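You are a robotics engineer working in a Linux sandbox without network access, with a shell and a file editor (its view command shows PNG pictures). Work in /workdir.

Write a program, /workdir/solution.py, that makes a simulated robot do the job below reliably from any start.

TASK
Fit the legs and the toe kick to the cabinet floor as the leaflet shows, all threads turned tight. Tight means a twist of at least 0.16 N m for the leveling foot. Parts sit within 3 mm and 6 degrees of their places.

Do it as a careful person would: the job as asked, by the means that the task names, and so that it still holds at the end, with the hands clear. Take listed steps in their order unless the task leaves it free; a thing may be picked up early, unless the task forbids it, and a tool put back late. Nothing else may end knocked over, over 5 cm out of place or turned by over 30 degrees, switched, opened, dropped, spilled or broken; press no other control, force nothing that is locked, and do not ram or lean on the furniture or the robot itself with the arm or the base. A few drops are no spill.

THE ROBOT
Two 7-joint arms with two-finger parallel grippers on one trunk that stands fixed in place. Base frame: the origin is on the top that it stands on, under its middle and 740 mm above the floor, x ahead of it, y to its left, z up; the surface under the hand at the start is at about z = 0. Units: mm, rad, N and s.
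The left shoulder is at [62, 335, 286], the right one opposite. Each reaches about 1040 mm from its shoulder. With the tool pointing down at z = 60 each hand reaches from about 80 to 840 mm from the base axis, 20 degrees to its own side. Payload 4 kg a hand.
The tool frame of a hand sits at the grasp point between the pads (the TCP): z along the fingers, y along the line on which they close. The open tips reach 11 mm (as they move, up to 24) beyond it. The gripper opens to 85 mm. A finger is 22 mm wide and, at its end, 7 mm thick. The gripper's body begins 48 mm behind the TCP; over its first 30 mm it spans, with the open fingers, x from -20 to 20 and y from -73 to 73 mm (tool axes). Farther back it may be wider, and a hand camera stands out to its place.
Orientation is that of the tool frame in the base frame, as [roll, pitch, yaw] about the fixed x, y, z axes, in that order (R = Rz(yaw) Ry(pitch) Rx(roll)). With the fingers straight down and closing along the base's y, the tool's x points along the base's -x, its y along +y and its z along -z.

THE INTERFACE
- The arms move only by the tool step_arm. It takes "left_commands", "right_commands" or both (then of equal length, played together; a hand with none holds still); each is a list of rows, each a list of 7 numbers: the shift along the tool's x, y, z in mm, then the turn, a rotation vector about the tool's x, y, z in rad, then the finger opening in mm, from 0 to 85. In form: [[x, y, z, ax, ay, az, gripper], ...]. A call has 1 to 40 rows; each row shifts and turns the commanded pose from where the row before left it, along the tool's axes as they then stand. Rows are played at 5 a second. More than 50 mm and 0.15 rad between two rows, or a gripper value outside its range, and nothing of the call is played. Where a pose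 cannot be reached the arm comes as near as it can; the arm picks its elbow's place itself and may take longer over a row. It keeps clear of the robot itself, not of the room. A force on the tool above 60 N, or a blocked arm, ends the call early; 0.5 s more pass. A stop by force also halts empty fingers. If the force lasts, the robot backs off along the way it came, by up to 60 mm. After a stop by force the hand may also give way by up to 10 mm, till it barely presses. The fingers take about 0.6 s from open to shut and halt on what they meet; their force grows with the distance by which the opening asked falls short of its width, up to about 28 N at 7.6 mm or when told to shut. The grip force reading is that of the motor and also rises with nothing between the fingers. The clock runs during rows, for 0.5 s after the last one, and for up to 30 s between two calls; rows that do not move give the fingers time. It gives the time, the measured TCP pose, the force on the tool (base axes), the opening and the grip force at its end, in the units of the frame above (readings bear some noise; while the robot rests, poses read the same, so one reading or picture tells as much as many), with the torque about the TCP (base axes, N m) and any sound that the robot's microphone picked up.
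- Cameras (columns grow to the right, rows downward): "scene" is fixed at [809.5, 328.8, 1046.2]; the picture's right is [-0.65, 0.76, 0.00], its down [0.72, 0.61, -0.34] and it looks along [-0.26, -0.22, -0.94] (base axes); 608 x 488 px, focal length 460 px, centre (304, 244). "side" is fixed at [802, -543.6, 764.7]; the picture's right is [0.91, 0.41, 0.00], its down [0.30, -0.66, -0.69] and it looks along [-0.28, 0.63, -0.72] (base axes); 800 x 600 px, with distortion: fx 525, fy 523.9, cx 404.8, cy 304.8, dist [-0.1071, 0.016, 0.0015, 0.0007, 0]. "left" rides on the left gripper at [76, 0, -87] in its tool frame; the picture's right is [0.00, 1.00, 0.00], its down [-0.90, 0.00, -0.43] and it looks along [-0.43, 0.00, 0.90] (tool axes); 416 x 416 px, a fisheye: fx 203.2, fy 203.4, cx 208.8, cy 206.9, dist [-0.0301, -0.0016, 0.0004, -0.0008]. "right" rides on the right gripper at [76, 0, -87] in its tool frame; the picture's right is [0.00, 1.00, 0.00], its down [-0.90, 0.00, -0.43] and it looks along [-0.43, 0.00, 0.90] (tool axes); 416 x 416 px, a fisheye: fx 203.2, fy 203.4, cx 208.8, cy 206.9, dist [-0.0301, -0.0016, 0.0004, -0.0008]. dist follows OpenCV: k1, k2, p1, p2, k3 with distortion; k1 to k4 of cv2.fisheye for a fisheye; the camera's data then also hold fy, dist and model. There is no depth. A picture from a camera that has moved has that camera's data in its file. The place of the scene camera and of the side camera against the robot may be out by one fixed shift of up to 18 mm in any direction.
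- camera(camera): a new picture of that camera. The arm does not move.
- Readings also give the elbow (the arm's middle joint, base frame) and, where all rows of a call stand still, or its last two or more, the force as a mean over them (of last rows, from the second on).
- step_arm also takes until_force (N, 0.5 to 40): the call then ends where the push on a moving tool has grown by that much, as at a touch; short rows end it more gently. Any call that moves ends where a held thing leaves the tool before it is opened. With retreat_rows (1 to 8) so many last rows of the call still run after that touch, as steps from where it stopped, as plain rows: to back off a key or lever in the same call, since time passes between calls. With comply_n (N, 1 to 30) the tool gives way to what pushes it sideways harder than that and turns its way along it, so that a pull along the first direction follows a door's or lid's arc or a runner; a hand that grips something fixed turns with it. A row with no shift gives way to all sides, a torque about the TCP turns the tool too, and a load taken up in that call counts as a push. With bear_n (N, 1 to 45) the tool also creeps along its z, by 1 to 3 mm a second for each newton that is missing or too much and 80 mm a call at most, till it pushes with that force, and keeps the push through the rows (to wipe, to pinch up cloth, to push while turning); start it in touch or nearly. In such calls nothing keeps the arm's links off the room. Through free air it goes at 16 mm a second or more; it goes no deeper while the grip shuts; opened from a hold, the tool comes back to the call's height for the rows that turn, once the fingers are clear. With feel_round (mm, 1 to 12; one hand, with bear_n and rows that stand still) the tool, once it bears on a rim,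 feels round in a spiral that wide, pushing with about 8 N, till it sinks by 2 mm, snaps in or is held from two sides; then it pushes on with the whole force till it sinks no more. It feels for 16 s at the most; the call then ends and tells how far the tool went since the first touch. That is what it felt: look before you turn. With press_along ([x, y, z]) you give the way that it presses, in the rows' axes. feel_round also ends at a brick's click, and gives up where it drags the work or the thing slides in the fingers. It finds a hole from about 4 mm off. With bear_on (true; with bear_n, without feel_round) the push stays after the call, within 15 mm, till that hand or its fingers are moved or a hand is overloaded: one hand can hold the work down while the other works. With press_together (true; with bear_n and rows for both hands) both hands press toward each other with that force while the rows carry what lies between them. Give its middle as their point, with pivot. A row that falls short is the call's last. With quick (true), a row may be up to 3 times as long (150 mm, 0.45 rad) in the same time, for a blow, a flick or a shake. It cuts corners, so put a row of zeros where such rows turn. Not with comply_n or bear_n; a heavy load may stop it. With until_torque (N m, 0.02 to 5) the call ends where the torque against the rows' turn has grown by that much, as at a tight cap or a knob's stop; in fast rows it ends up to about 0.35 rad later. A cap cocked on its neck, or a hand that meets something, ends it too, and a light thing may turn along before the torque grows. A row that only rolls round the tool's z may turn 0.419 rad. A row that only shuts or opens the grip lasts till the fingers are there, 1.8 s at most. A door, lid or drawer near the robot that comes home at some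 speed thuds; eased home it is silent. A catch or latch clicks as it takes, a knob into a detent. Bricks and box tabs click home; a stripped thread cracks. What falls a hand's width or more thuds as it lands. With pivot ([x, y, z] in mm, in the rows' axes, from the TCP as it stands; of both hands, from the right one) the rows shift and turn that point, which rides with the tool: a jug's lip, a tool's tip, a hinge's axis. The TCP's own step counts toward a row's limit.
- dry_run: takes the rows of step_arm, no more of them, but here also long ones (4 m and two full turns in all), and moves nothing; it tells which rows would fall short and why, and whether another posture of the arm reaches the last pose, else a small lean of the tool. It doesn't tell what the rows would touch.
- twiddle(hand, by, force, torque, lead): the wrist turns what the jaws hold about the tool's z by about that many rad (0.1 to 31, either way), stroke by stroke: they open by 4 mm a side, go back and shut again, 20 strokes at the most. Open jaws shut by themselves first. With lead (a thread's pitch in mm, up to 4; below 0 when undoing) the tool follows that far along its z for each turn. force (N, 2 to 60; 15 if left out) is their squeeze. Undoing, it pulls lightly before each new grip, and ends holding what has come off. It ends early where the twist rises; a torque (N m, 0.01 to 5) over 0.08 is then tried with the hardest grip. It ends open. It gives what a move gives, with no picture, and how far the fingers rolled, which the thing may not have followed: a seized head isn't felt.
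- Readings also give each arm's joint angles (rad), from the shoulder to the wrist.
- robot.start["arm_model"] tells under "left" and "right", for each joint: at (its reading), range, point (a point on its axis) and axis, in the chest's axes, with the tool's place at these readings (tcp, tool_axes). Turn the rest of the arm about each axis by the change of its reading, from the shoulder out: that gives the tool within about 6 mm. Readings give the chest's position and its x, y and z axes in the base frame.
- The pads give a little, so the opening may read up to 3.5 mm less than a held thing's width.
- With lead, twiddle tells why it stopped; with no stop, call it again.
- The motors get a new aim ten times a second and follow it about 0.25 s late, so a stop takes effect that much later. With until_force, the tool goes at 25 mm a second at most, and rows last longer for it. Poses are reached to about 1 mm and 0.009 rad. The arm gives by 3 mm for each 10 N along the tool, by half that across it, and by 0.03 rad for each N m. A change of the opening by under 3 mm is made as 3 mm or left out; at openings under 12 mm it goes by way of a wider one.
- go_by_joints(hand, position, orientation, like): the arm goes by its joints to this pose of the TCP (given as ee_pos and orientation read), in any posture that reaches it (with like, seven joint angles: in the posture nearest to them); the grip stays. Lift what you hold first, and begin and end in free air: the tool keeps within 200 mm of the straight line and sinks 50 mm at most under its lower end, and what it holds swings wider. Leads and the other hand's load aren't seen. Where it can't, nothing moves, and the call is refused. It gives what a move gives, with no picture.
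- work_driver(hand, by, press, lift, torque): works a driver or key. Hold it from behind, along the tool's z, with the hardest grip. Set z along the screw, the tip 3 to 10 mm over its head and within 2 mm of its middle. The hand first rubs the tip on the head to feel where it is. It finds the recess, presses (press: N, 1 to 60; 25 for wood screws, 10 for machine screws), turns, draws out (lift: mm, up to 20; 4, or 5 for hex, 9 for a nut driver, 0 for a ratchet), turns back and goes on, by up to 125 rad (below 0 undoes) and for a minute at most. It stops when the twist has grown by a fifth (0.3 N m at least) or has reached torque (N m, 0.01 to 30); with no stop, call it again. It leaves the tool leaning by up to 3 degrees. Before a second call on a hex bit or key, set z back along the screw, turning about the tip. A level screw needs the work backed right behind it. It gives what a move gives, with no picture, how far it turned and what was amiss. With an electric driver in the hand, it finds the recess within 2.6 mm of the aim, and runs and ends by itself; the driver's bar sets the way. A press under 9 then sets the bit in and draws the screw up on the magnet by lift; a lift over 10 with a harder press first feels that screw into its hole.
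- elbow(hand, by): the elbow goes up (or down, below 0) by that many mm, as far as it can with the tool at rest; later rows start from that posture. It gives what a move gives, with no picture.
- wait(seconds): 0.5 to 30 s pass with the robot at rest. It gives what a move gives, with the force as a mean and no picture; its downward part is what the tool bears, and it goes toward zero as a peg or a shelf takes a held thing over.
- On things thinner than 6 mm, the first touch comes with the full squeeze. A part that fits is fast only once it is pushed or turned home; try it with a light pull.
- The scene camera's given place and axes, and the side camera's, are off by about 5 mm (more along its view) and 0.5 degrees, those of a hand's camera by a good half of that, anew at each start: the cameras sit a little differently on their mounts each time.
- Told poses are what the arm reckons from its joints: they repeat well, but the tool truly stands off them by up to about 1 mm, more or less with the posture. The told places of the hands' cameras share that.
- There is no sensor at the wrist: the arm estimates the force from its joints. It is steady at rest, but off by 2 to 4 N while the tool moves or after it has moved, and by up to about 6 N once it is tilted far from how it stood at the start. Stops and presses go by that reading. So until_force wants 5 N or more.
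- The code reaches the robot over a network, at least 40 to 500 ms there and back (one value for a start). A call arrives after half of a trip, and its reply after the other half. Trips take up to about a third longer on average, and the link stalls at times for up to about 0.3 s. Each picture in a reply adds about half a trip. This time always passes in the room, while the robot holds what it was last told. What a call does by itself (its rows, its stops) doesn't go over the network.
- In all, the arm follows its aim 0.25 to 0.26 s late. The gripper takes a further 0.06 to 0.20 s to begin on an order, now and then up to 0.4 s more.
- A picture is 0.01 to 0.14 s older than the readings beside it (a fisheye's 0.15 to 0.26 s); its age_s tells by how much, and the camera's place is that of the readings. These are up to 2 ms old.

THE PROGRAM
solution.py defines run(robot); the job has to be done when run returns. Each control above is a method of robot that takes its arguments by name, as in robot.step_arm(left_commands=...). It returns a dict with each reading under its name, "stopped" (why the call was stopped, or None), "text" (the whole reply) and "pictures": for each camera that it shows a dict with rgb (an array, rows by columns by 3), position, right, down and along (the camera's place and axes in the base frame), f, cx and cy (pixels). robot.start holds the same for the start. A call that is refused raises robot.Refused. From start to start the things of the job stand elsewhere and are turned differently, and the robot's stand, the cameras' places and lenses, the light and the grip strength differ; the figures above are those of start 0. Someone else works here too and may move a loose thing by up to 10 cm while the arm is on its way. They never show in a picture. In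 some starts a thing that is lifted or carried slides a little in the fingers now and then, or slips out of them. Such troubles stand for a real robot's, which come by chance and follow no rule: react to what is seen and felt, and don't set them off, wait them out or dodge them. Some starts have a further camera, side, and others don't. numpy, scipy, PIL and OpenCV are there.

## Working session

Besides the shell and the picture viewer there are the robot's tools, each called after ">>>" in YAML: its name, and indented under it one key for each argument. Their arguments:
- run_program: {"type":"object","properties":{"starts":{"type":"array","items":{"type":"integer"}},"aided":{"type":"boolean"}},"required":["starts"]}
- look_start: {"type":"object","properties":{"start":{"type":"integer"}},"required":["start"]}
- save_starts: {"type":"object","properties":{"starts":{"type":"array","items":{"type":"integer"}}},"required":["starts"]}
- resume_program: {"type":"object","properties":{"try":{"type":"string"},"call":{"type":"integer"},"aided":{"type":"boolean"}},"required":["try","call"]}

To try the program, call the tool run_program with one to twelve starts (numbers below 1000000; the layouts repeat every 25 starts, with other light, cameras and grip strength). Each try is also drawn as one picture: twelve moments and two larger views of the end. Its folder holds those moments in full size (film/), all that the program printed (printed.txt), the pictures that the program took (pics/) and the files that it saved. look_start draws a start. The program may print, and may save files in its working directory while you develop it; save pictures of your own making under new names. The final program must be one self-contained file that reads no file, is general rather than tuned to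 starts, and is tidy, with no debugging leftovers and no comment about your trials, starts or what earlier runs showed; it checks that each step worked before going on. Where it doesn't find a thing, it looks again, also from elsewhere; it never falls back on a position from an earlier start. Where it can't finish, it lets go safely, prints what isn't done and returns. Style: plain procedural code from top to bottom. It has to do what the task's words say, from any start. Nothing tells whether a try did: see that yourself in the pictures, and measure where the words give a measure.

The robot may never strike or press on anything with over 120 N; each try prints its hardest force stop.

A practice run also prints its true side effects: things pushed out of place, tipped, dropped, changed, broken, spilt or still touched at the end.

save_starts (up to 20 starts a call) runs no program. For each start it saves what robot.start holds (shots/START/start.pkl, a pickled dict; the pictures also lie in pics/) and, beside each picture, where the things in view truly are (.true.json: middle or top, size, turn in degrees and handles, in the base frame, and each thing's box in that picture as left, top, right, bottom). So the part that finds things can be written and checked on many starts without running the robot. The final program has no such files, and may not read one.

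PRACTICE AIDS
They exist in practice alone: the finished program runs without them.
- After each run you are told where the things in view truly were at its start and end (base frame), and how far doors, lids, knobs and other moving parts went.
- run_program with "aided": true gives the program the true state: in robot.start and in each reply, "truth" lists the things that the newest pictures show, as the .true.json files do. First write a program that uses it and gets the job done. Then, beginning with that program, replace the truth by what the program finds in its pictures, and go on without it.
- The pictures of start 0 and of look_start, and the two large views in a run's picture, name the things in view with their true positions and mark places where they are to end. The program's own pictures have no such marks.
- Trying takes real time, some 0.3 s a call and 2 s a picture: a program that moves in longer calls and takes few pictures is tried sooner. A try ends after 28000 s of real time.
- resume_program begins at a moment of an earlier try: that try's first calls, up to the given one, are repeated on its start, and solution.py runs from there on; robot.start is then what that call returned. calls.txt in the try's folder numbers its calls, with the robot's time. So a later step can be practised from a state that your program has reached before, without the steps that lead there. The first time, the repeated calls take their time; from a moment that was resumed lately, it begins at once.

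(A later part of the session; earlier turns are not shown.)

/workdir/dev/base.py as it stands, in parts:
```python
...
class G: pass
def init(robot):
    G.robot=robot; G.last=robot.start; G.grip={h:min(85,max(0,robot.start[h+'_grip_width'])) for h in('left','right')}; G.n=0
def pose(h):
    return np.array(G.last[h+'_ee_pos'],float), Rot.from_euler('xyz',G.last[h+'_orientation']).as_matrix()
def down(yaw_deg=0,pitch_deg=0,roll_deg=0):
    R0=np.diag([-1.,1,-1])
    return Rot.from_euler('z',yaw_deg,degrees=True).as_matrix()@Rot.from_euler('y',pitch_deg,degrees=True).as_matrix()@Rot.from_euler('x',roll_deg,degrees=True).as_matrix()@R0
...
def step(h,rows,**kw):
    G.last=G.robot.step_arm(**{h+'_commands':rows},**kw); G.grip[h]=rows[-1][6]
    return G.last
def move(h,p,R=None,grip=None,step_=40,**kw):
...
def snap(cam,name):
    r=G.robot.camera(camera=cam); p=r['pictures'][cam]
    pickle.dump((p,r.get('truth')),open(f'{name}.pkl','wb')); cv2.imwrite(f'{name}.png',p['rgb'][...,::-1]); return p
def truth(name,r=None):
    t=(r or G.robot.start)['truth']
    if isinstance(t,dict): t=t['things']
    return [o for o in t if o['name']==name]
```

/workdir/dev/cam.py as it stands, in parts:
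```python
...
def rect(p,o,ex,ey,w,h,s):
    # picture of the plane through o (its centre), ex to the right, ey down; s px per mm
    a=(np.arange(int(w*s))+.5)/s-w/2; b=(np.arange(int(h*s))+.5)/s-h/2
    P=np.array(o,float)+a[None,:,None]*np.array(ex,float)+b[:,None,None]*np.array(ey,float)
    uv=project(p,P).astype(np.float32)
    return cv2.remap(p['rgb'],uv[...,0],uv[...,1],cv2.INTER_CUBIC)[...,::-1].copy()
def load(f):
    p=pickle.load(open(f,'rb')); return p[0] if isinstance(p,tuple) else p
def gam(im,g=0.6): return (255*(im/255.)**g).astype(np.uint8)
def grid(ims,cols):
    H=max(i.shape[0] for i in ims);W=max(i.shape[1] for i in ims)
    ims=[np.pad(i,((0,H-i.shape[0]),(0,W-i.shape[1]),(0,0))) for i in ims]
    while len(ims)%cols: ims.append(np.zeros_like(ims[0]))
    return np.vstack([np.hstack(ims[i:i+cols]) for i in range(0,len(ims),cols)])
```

```bash
cd /workdir/runs/005_start0; python3 - <<'E'
import sys; sys.path.insert(0,'/workdir/dev')
from cam import *
c=np.array([195,48,133.]);n=np.array([0.81,0.04,0.59]); up=np.array([-0.59,-0.03,0.81]); s=np.array([-0.05,1,0])
ims=[]
for j,(v,ys) in enumerate([(55,[-150,-50,50,150]),(-80,[140,0,-140])]):
    l=[]
    for i,y in enumerate(ys):
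        l.append(rect(load(f'leaf_{j}{i}.pkl'),c+s*y+up*v,s,-up,120 if j==0 else 160,160,3.3))
    if j: l=l[::-1]
    ims.append(np.hstack(l))
cv2.imwrite('/workdir/v.png',grid(ims,1))
ims=[gam(cv2.resize(cv2.imread(f'{n}.png')[20:300,68:348],None,fx=1.7,fy=1.7,interpolation=cv2.INTER_CUBIC)) for n in 'sock0 sock1 sock2 sock3 sock4 sock5 tube0 tube1'.split()]
cv2.imwrite('/workdir/v2.png',grid(ims,4))
ims=[gam(cv2.resize(cv2.imread(f'{n}.png')[20:300,68:348],None,fx=1.7,fy=1.7,interpolation=cv2.INTER_CUBIC)) for n in 'ring0 ring1 foot0 board0 board1 board2 board3 board4'.split()]
cv2.imwrite('/workdir/v3.png',grid(ims,4))
E
```

```text
(no output)
```

View /workdir/v.png

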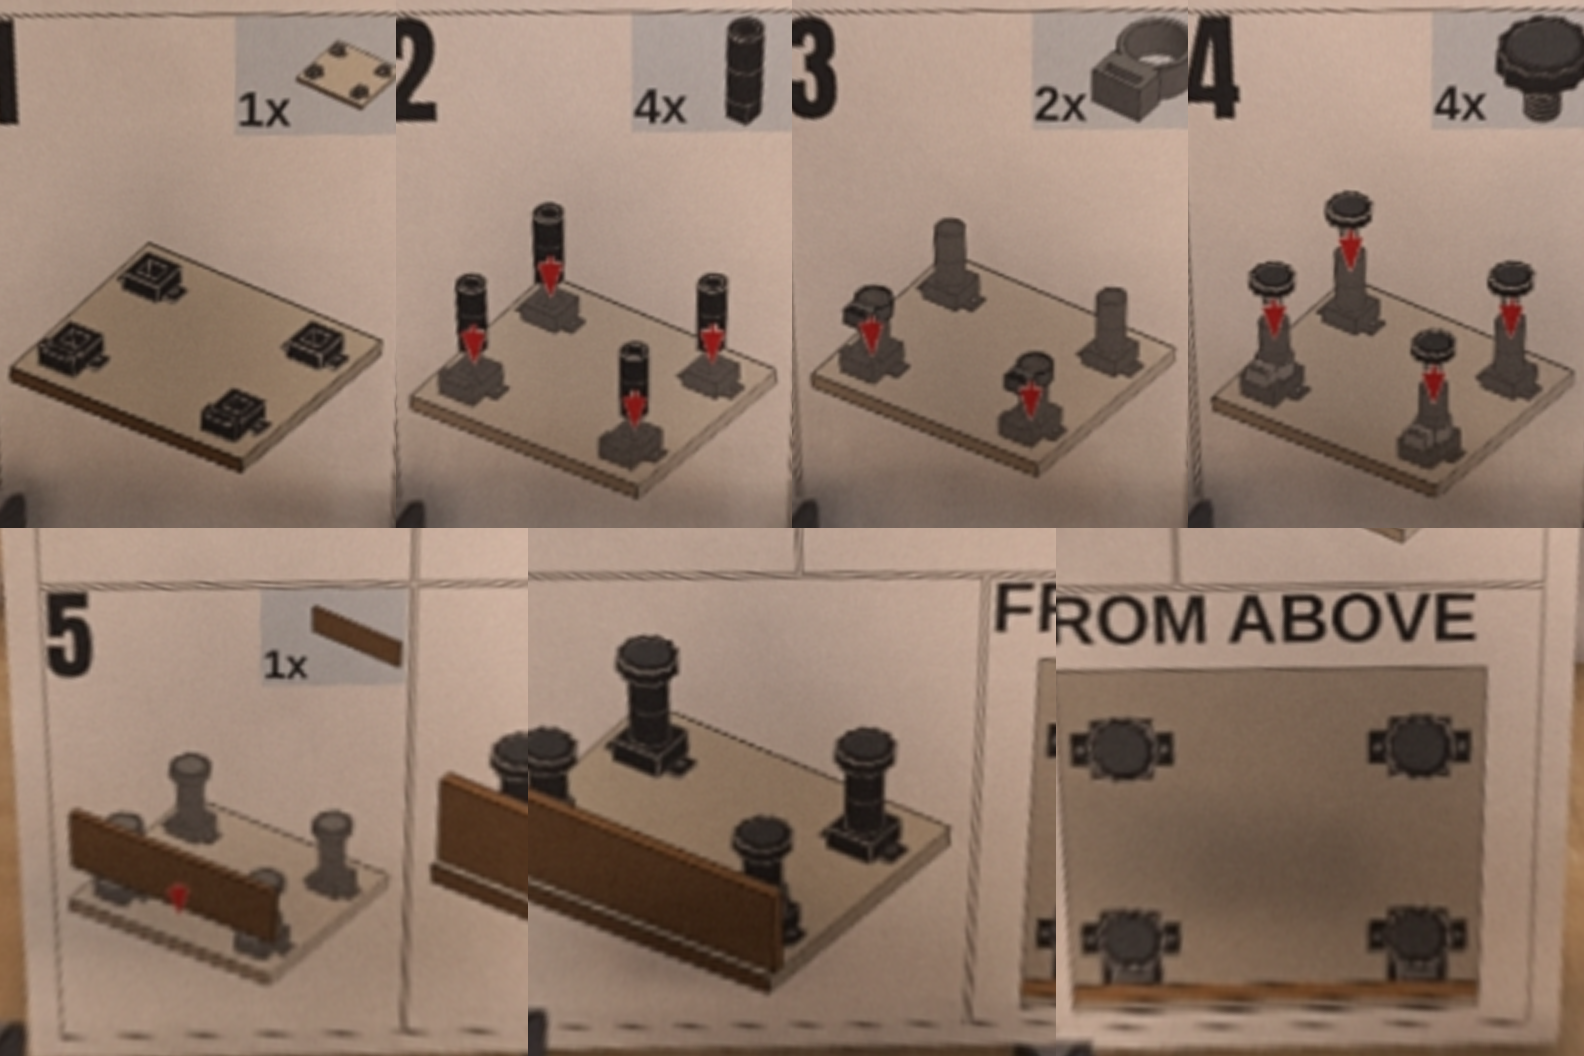

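View /workdir/v2.png

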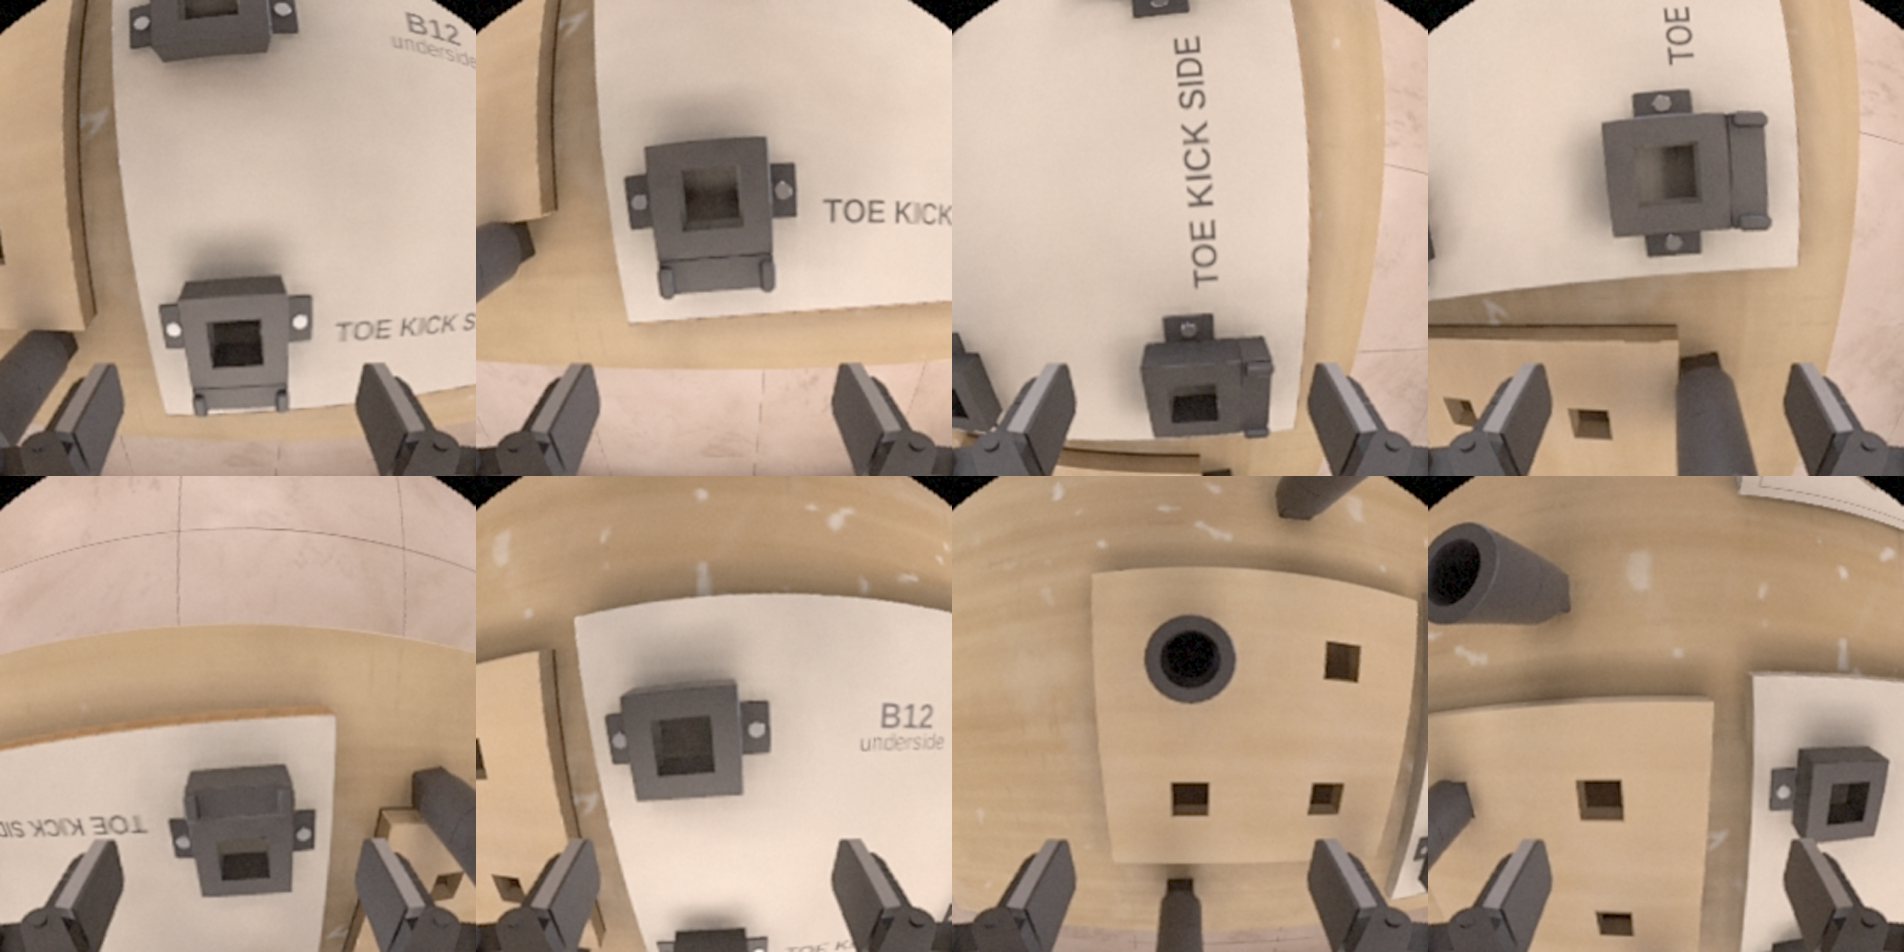

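View /workdir/v3.png

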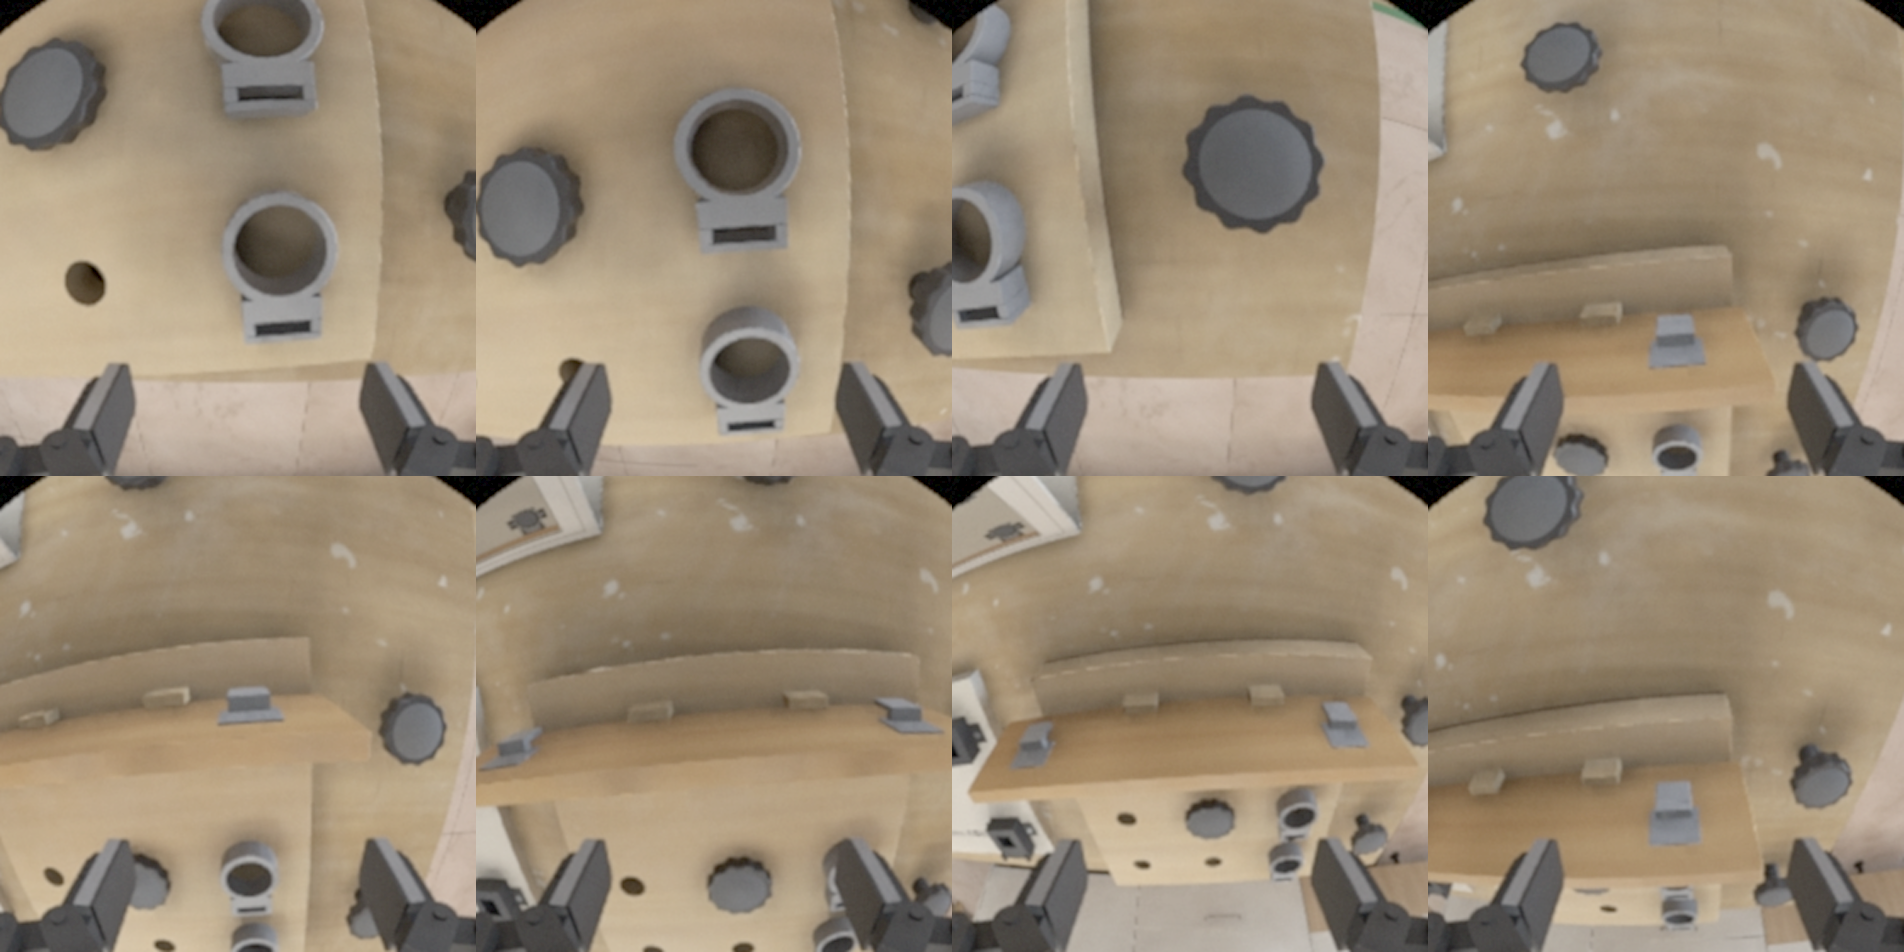

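```bash
cd /workdir/runs/005_start0; cat >> /workdir/dev/cam.py <<'E'
def ruled(im,w,h,s,txt=''):
    im=gam(im).copy()
    for v in range(-int(w/2)//10*10,int(w/2)+1,10):
        x=int((v+w/2)*s); cv2.line(im,(x,0),(x,8),(0,0,255),1); cv2.putText(im,str(v),(x-8,20),0,0.35,(0,0,255),1)
        for u in range(-int(h/2)//10*10,int(h/2)+1,10):
            cv2.circle(im,(x,int((u+h/2)*s)),1,(0,255,0),-1)
    for v in range(-int(h/2)//10*10,int(h/2)+1,10):
        y=int((v+h/2)*s); cv2.putText(im,str(v),(0,y+4),0,0.35,(0,0,255),1)
    cv2.putText(im,txt,(25,im.shape[0]-5),0,0.5,(255,0,0),1)
    return im
E
python3 - <<'E'
import sys; sys.path.insert(0,'/workdir/dev')
from cam import *
a=np.radians(4); ex=np.array([np.cos(a),np.sin(a),0]); ey=np.array([-np.sin(a),np.cos(a),0]); c=np.array([521,7,0.])
ims=[]
for n,o,z in [('sock1',(80,-110),40),('sock3',(80,-110),40),('sock5',(-80,-110),40),('sock1',(80,-110),16),('sock3',(80,-110),16),('sock5',(-80,-110),16)]:
    p=load(n+'.pkl'); print(p['position'])
    ims.append(ruled(rect(p,c+ex*o[0]+ey*o[1]+[0,0,z],ey,ex,110,110,5),110,110,5,f'{n} {o} z{z}'))
cv2.imwrite('/workdir/v.png',grid(ims,3))
E
cat > /workdir/dev/e3.py <<'E'
def run(robot):
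    init(robot)
    t=truth('leg tube')[0]; c=np.array(t['centre'])
    move('left',[450,450,300],down(0))
    move('right',[c[0],c[1],200],down(0))
    move('right',[c[0],c[1],70],down(0))
    r=step('right',[[0,0,0,0,0,0,0]]); print(r['text'])
    move('right',[c[0],c[1],200],down(0)); snap('right','held_tube')
    move('right',[500,-60,300],down(0)); snap('right','held_tube2')
    # left camera looks sideways at the tube
    R=down(-90,-60)
    r=move('left',[500,250,300],down(-90))
    for i,(pt,d) in enumerate([([500,-60,260],130),([500,-60,240],120)]):
        cam=np.array(pt)+[0,d,0]
        r=move('left',cam-R@np.array([76,0,-87])+[0,20,0],R); print(r['left_ee_pos'],r['left_orientation']); snap('left',f'tube_side{i}')
    move('left',[500,250,300],down(-90))
    move('left',[500,350,250],down(0))
    # insert into the near right socket
    f=truth('cabinet floor')[0]; a=np.radians(f['yaw']-90); ex=np.array([np.cos(a),np.sin(a),0]); ey=np.array([-np.sin(a),np.cos(a),0])
    move('right',[c[0],c[1],200],down(0))
    move('right',[c[0],c[1],71],down(0))
    step('right',[[0,0,0,0,0,0,85]])
    move('right',[c[0],c[1],250],down(0))
    t=truth('leveling foot')[3]; c=np.array(t['centre'])
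    move('left',[c[0],c[1],150],down(0),70)
    move('left',[c[0],c[1],47],down(0))
    r=step('left',[[0,0,0,0,0,0,0]]); print(r['text'])
    move('left',[c[0],c[1],200],down(0)); snap('left','held_foot')
    move('left',[500,60,300],down(0))
    R=down(90,-60)
    r=move('right',[500,-250,300],down(90))
    for i,(pt,d) in enumerate([([500,60,285],150)]):
        cam=np.array(pt)-[0,d,0]
        r=move('right',cam-R@np.array([76,0,-87]),R); print(r['right_ee_pos'],r['right_orientation']); snap('right',f'foot_side{i}')
    move('right',[500,-250,300],down(90))
    move('left',[c[0],c[1],200],down(0))
    move('left',[c[0],c[1],48],down(0))
    step('left',[[0,0,0,0,0,0,70]])
    move('left',[c[0],c[1],200],down(0))
    t=truth('toe kick board')[0]; c=np.array(t['centre'])
    move('left',[c[0]+4,c[1],200],down(-90),60)
    move('left',[c[0]+4,c[1],100],down(-90))
    r=step('left',[[0,0,0,0,0,0,0]]); print(r['text'])
    move('left',[c[0]+4,c[1],250],down(-90)); snap('left','held_board')
    move('left',[520,130,330],down(-90))
    r=move('right',[500,-250,300],down(90))
    for i,(pt,d) in enumerate([([495,20,300],170)]):
        cam=np.array(pt)-[0,d,0]
        r=move('right',cam-R@np.array([76,0,-87]),R); print(r['right_ee_pos'],r['right_orientation']); snap('right',f'board_side{i}')
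    move('right',[500,-250,300],R)
    move('left',[520,130,330],down(-135))
    move('left',[500,50,330],down(-180))
    for i,(pt,d) in enumerate([([610,50,300],-150),([500,50,300],-150),([390,50,300],-150)]):
        cam=np.array(pt)+[0,d,0]
        r=move('right',cam-R@np.array([76,0,-87]),R); print(r['right_ee_pos'],r['right_orientation']); snap('right',f'board_back{i}')
    print(G.last['text'])
E
cd /workdir; cat dev/base.py dev/e3.py > solution.py
```

```text
[582.8 -90.1 165.5]
[599.2 -83.9 164.5]
[412.2 -90.6 164.4]
[582.8 -90.1 165.5]
[599.2 -83.9 164.5]
[412.2 -90.6 164.4]
```

View /workdir/v.png

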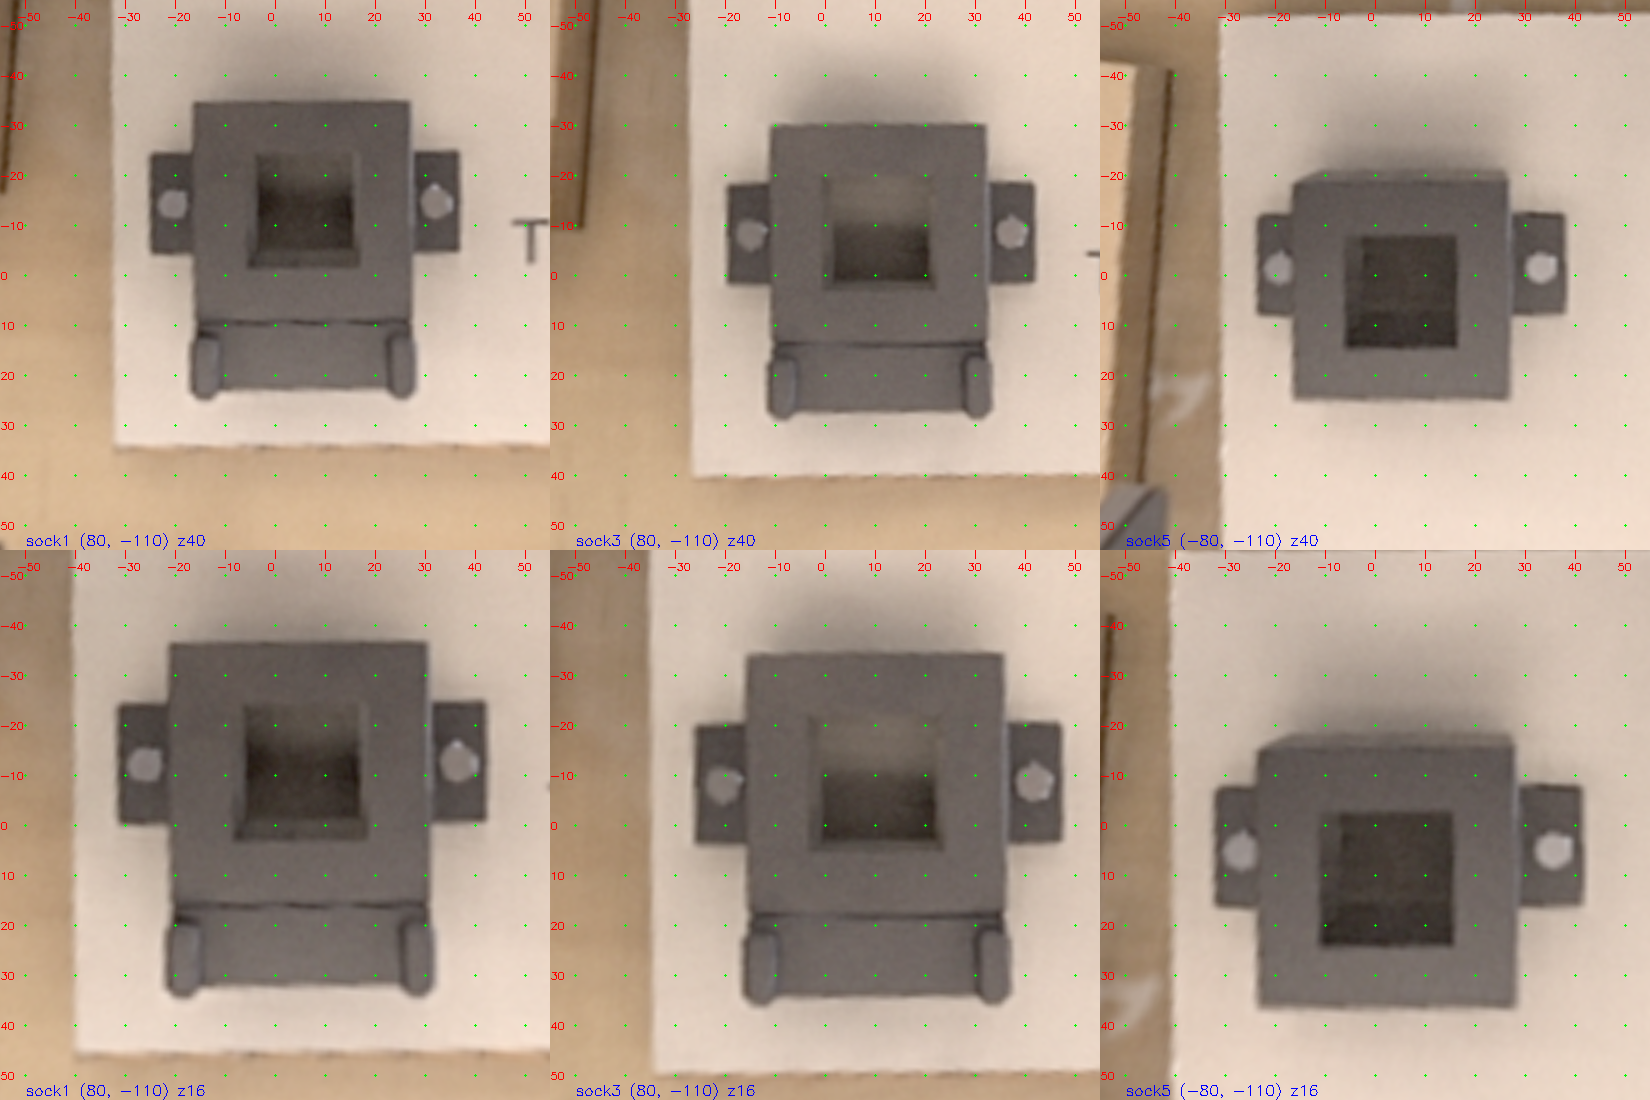

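>>> run_program:
  starts: [0]
  aided: true

```text
start 0: the program ran to its end; ended at 88 s after 51 calls; force stops 0; side effects: lg kick is still touched; picture: runs/006_start0/film.png
truly, at the start (base frame, mm): cabinet floor middle [521.0, 7.0, 23.0], turned 94.0 degrees; leg tube middle [360.0, -251.0, 45.0], turned 4.0 degrees; leg tube middle [619.0, -199.0, 45.0], turned 101.0 degrees; leg tube middle [465.0, -315.0, 49.0], turned 90.0 degrees; leg tube middle [644.0, -323.0, 45.0], turned -86.0 degrees; toe kick ring middle [598.0, 440.0, 44.0], turned 90.0 degrees; toe kick ring middle [513.0, 440.0, 44.0], turned 90.0 degrees; toe kick board middle [385.0, 345.0, 77.0], turned 90.0 degrees; leveling foot middle [586.0, 557.0, 21.0], turned -37.0 degrees; leveling foot middle [232.0, 374.0, 21.0], turned 169.0 degrees; leveling foot middle [415.0, 553.0, 21.0], turned -152.0 degrees; leveling foot middle [515.0, 355.0, 27.0], turned 90.0 degrees; foot rack middle [500.0, 355.0, 26.0], turned 90.0 degrees; cabinet leg leaflet middle [195.0, 48.0, 133.0], turned 93.0 degrees; leg stand middle [510.0, -270.0, 10.0], turned 90.0 degrees
truly, at the end (base frame, mm): cabinet floor middle [521.0, 7.0, 23.0], turned 94.0 degrees; leg tube middle [341.0, -176.0, 16.0], turned 12.0 degrees; leg tube middle [619.0, -199.0, 45.0], turned 101.0 degrees; leg tube middle [465.0, -315.0, 49.0], turned 90.0 degrees; leg tube middle [644.0, -323.0, 45.0], turned -86.0 degrees; toe kick ring middle [597.0, 440.0, 44.0], turned 90.0 degrees; toe kick ring middle [512.0, 440.0, 44.0], turned 90.0 degrees; toe kick board middle [500.0, 54.0, 306.0], turned 0.0 degrees; leveling foot middle [586.0, 557.0, 21.0], turned -37.0 degrees; leveling foot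 middle [232.0, 374.0, 21.0], turned 169.0 degrees; leveling foot middle [415.0, 553.0, 21.0], turned -152.0 degrees; leveling foot middle [514.0, 355.0, 27.0], turned 90.0 degrees; cabinet leg leaflet middle [195.0, 48.0, 133.0], turned 93.0 degrees; foot rack middle [499.0, 355.0, 26.0], turned 90.0 degrees; leg stand middle [510.0, -270.0, 10.0], turned 90.0 degrees
0.22, 0.04]
left_grip_width: 48.4
left_finger_force: 27.2
left_joint angles: [0.463, 0.808, 0.824, 1.829, -0.78, 0.857, -2.396]
left_elbow: [338.1, 199.0, 573.0]
right_ee_pos: [358.9, -250.8, 250.5]
right_orientation: [-3.142, 0.0, -3.14]
right_force: [-1.2, 1.9, -0.8]
right_mean force: [-1.21, 1.69, -0.7]
right_ft_torque: [-0.32, -0.32, -0.1]
right_grip_width: 85.2
right_finger_force: 0.1
right_joint angles: [-0.024, 0.086, -0.3, 1.97, 0.028, 1.089, 2.854]
right_elbow: [94.1, -335.9, 704.9]
left joints allow a turn about the tool's z of: [6.283, -0.873]
chest position: [-0.1, -0.0, 285.9]
chest axes: [[1.0, 0.0, 0.0003], [0.0, 1.0, 0.0002], [-0.0003, -0.0002, 1.0]]
[489.7, -63.9, 301.6] [3.086, 0.717, -1.714]
time: 70.2
left_ee_pos: [388.9, 344.9, 99.6]
left_orientation: [-3.138, 0.003, 1.57]
left_force: [1.6, 0.9, 0.2]
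left_mean force: [0.96, 0.65, 0.46]
left_ft_torque: [-0.05, 0.2, 0.03]
left_grip_width: 12.1
left_finger_force: 27.7
left_joint angles: [0.642, 0.529, 0.953, 2.206, -0.667, 0.731, -0.799]
left_elbow: [238.0, 207.1, 647.1]
right_ee_pos: [489.5, -64.0, 301.9]
right_orientation: [3.086, 0.718, -1.714]
right_force: [-1.4, 2.3, -0.1]
right_mean force: [-1.49, 2.1, -0.41]
right_ft_torque: [0.02, -0.15, -0.36]
right_grip_width: 85.2
right_finger_force: 0.1
right_joint angles: [-0.07, 1.686, -2.765, 1.696, 1.595, 2.049, 3.061]
right_elbow: [476.1, -375.9, 240.1]
left joints allow a turn about the tool's z of: [5.934, -2.793]
chest position: [-0.0, 0.1, 285.9]
chest axes: [[1.0, 0.0, 0.0], [0.0, 1.0, 0.0], [0.0, 0.0, 1.0]]
[489.3, -66.5, 301.9] [3.087, 0.714, -1.714]
[489.7, -68.6, 301.9] [3.079, 0.717, -1.719]
[489.4, -66.2, 301.8] [3.07, 0.724, -1.724]
[390.2, 13.4, 322.8] [-3.133, 1.047, -1.566]
time: 87.0
left_ee_pos: [499.7, 49.6, 329.2]
left_orientation: [-3.14, -0.002, -0.002]
left_force: [0.9, 0.8, -1.6]
left_ft_torque: [-0.03, 0.27, 0.14]
left_grip_width: 12.1
left_finger_force: 27.7
left_joint angles: [0.93, 0.562, 0.7, 1.117, -0.349, 1.574, -0.309]
left_elbow: [202.1, 151.1, 640.0]
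right_ee_pos: [390.2, 13.4, 322.8]
right_orientation: [-3.133, 1.047, -1.566]
right_force: [-2.2, 2.0, 0.4]
right_ft_torque: [-0.09, -0.23, -0.41]
right_grip_width: 85.2
right_finger_force: 0.0
right_joint angles: [-0.138, 1.752, -2.604, 2.051, 1.55, 1.56, 2.892]
right_elbow: [468.0, -403.9, 213.0]
right joints allow a turn about the tool's z of: [5.934, -0.175]
chest position: [-0.0, 0.1, 285.9]
chest axes: [[1.0, 0.0, 0.0], [0.0, 1.0, 0.0], [0.0, 0.0, 1.0]]
```

```bash
cd /workdir/runs/006_start0; grep -E "^\[|STOP|grip_width|^time" printed.txt | head -20; python3 - <<'E'
import sys; sys.path.insert(0,'/workdir/dev')
from cam import *
ims=[gam(cv2.resize(cv2.imread(f'{n}.png')[20:340,48:368],None,fx=1.5,fy=1.5,interpolation=cv2.INTER_CUBIC)) for n in 'held_tube held_tube2 tube_side0 tube_side1 held_foot foot_side0 held_board board_side0 board_back0 board_back1 board_back2'.split()]
cv2.imwrite('/workdir/v2.png',grid(ims,4))
E
```

```text
time: 8.2
left_grip_width: 85.2
right_grip_width: 31.9
STOP stopped in row 4 (right hand): the held thing left the tool; the commanded pose is now the measured one
[500.5, -22.3, 284.7] [-3.14, 1.049, 1.576]
[498.9, -34.2, 262.1] [-3.14, 1.05, 1.564]
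time: 41.0
left_grip_width: 48.4
right_grip_width: 85.2
[489.7, -63.9, 301.6] [3.086, 0.717, -1.714]
time: 70.2
left_grip_width: 12.1
right_grip_width: 85.2
[489.3, -66.5, 301.9] [3.087, 0.714, -1.714]
[489.7, -68.6, 301.9] [3.079, 0.717, -1.719]
[489.4, -66.2, 301.8] [3.07, 0.724, -1.724]
[390.2, 13.4, 322.8] [-3.133, 1.047, -1.566]
time: 87.0
left_grip_width: 12.1
right_grip_width: 85.2
```

View /workdir/v2.png

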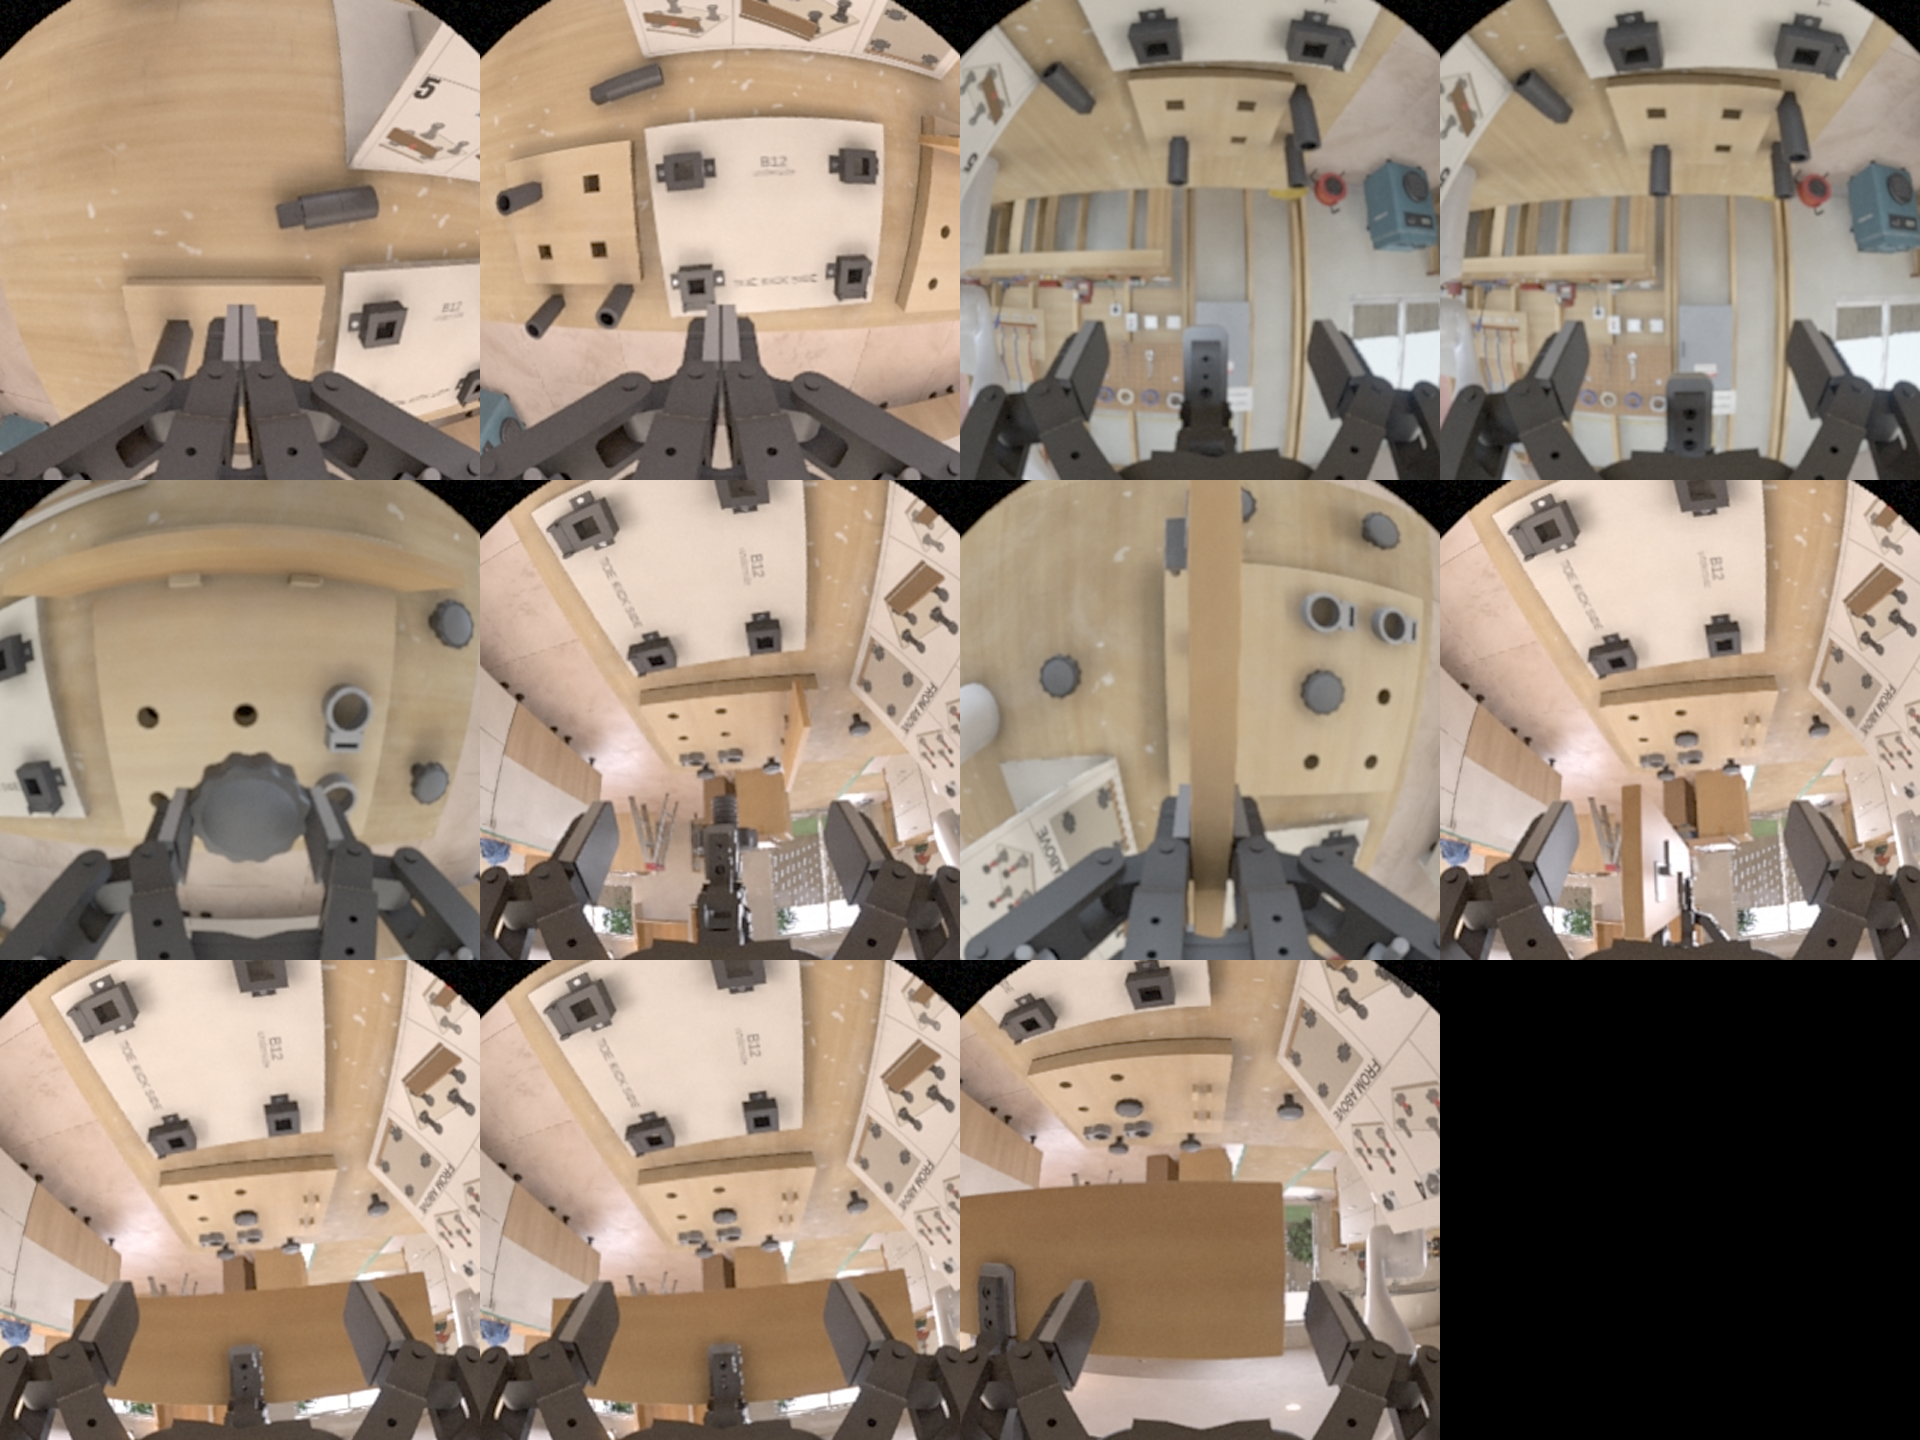

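```bash
cd /workdir; cat >> dev/base.py <<'E'
def brief(r,h,tag=''):
    extra=[l for l in r['text'].split('\n') if not any(l.startswith(k) for k in('left_','right_','chest','time','left joints','right joints'))]
    print(f"[{r['time']:.1f}] {tag} p={r[h+'_ee_pos']} o={r[h+'_orientation']} F={r[h+'_force']} T={r[h+'_ft_torque']} w={r[h+'_grip_width']} j7={r[h+'_joint angles'][6]}",*extra)
def exact(h,p,R,grip=None):
    move(h,p,R,grip)
    for i in range(2):
        p0,R0=pose(h)
        e=np.linalg.norm(p0-p); a=Rot.from_matrix(R0.T@R).magnitude()
        print('   err',np.round(p0-p,1),round(a,4))
        if e<0.3 and a<0.003: break
        move(h,p,R,grip)
def dz(h,d,n=1,**kw):
    return step(h,[[0,0,d/n,0,0,0,G.grip[h]]]*n,**kw)
def grip(h,w): return step(h,[[0,0,0,0,0,0,w]])
def show(name):
    r=G.robot.camera(camera='scene')
    print('   truth',[(o['centre'],o['yaw'],o['tilt'],o['foot_top_z']) for o in truth(name,r)], [(o['centre'],o['yaw']) for o in truth('cabinet floor',r)])
E
cat > dev/e4.py <<'E'
def run(robot):
    init(robot)
    f=truth('cabinet floor')[0]; fy=f['yaw']-90; a=np.radians(fy); ex=np.array([np.cos(a),np.sin(a),0]); ey=np.array([-np.sin(a),np.cos(a),0]); fc=np.array(f['centre'])*[1,1,0]
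    S=[fc+ex*x+ey*y for x,y in[(72,105),(-72,105),(72,-105),(-72,-105)]]
    move('left',[450,450,300],down(0))
    h='right'
    for t,s in zip(truth('leg tube'),S):
        c=np.array(t['centre']); yaw=(t['yaw']-fy)%90-90+fy
        move(h,[c[0],c[1],200],down(yaw),60)
        exact(h,[c[0],c[1],120],down(yaw))
        move(h,[c[0],c[1],c[2]+28],down(yaw))
        brief(grip(h,0),h,'grip')
        brief(move(h,[c[0],c[1],200],down(yaw),step_=20),h,'lift')
        move(h,s+[0,0,200],down(fy))
        exact(h,s+[0,0,125],down(fy)); snap(h,f'pre{G.n}'); G.n+=1
        brief(dz(h,40,20,until_force=8),h,'down')
        brief(dz(h,0,10,bear_n=15,feel_round=3),h,'feel')
        brief(dz(h,0,10,bear_n=35),h,'push')
        grip(h,60)
        move(h,s+[0,0,200],down(fy))
        show('leg tube')
    move(h,[400,-350,250],down(0))
    snap('side','tubes')
E
cat dev/base.py dev/e4.py > solution.py
```

```text
(no output)
```

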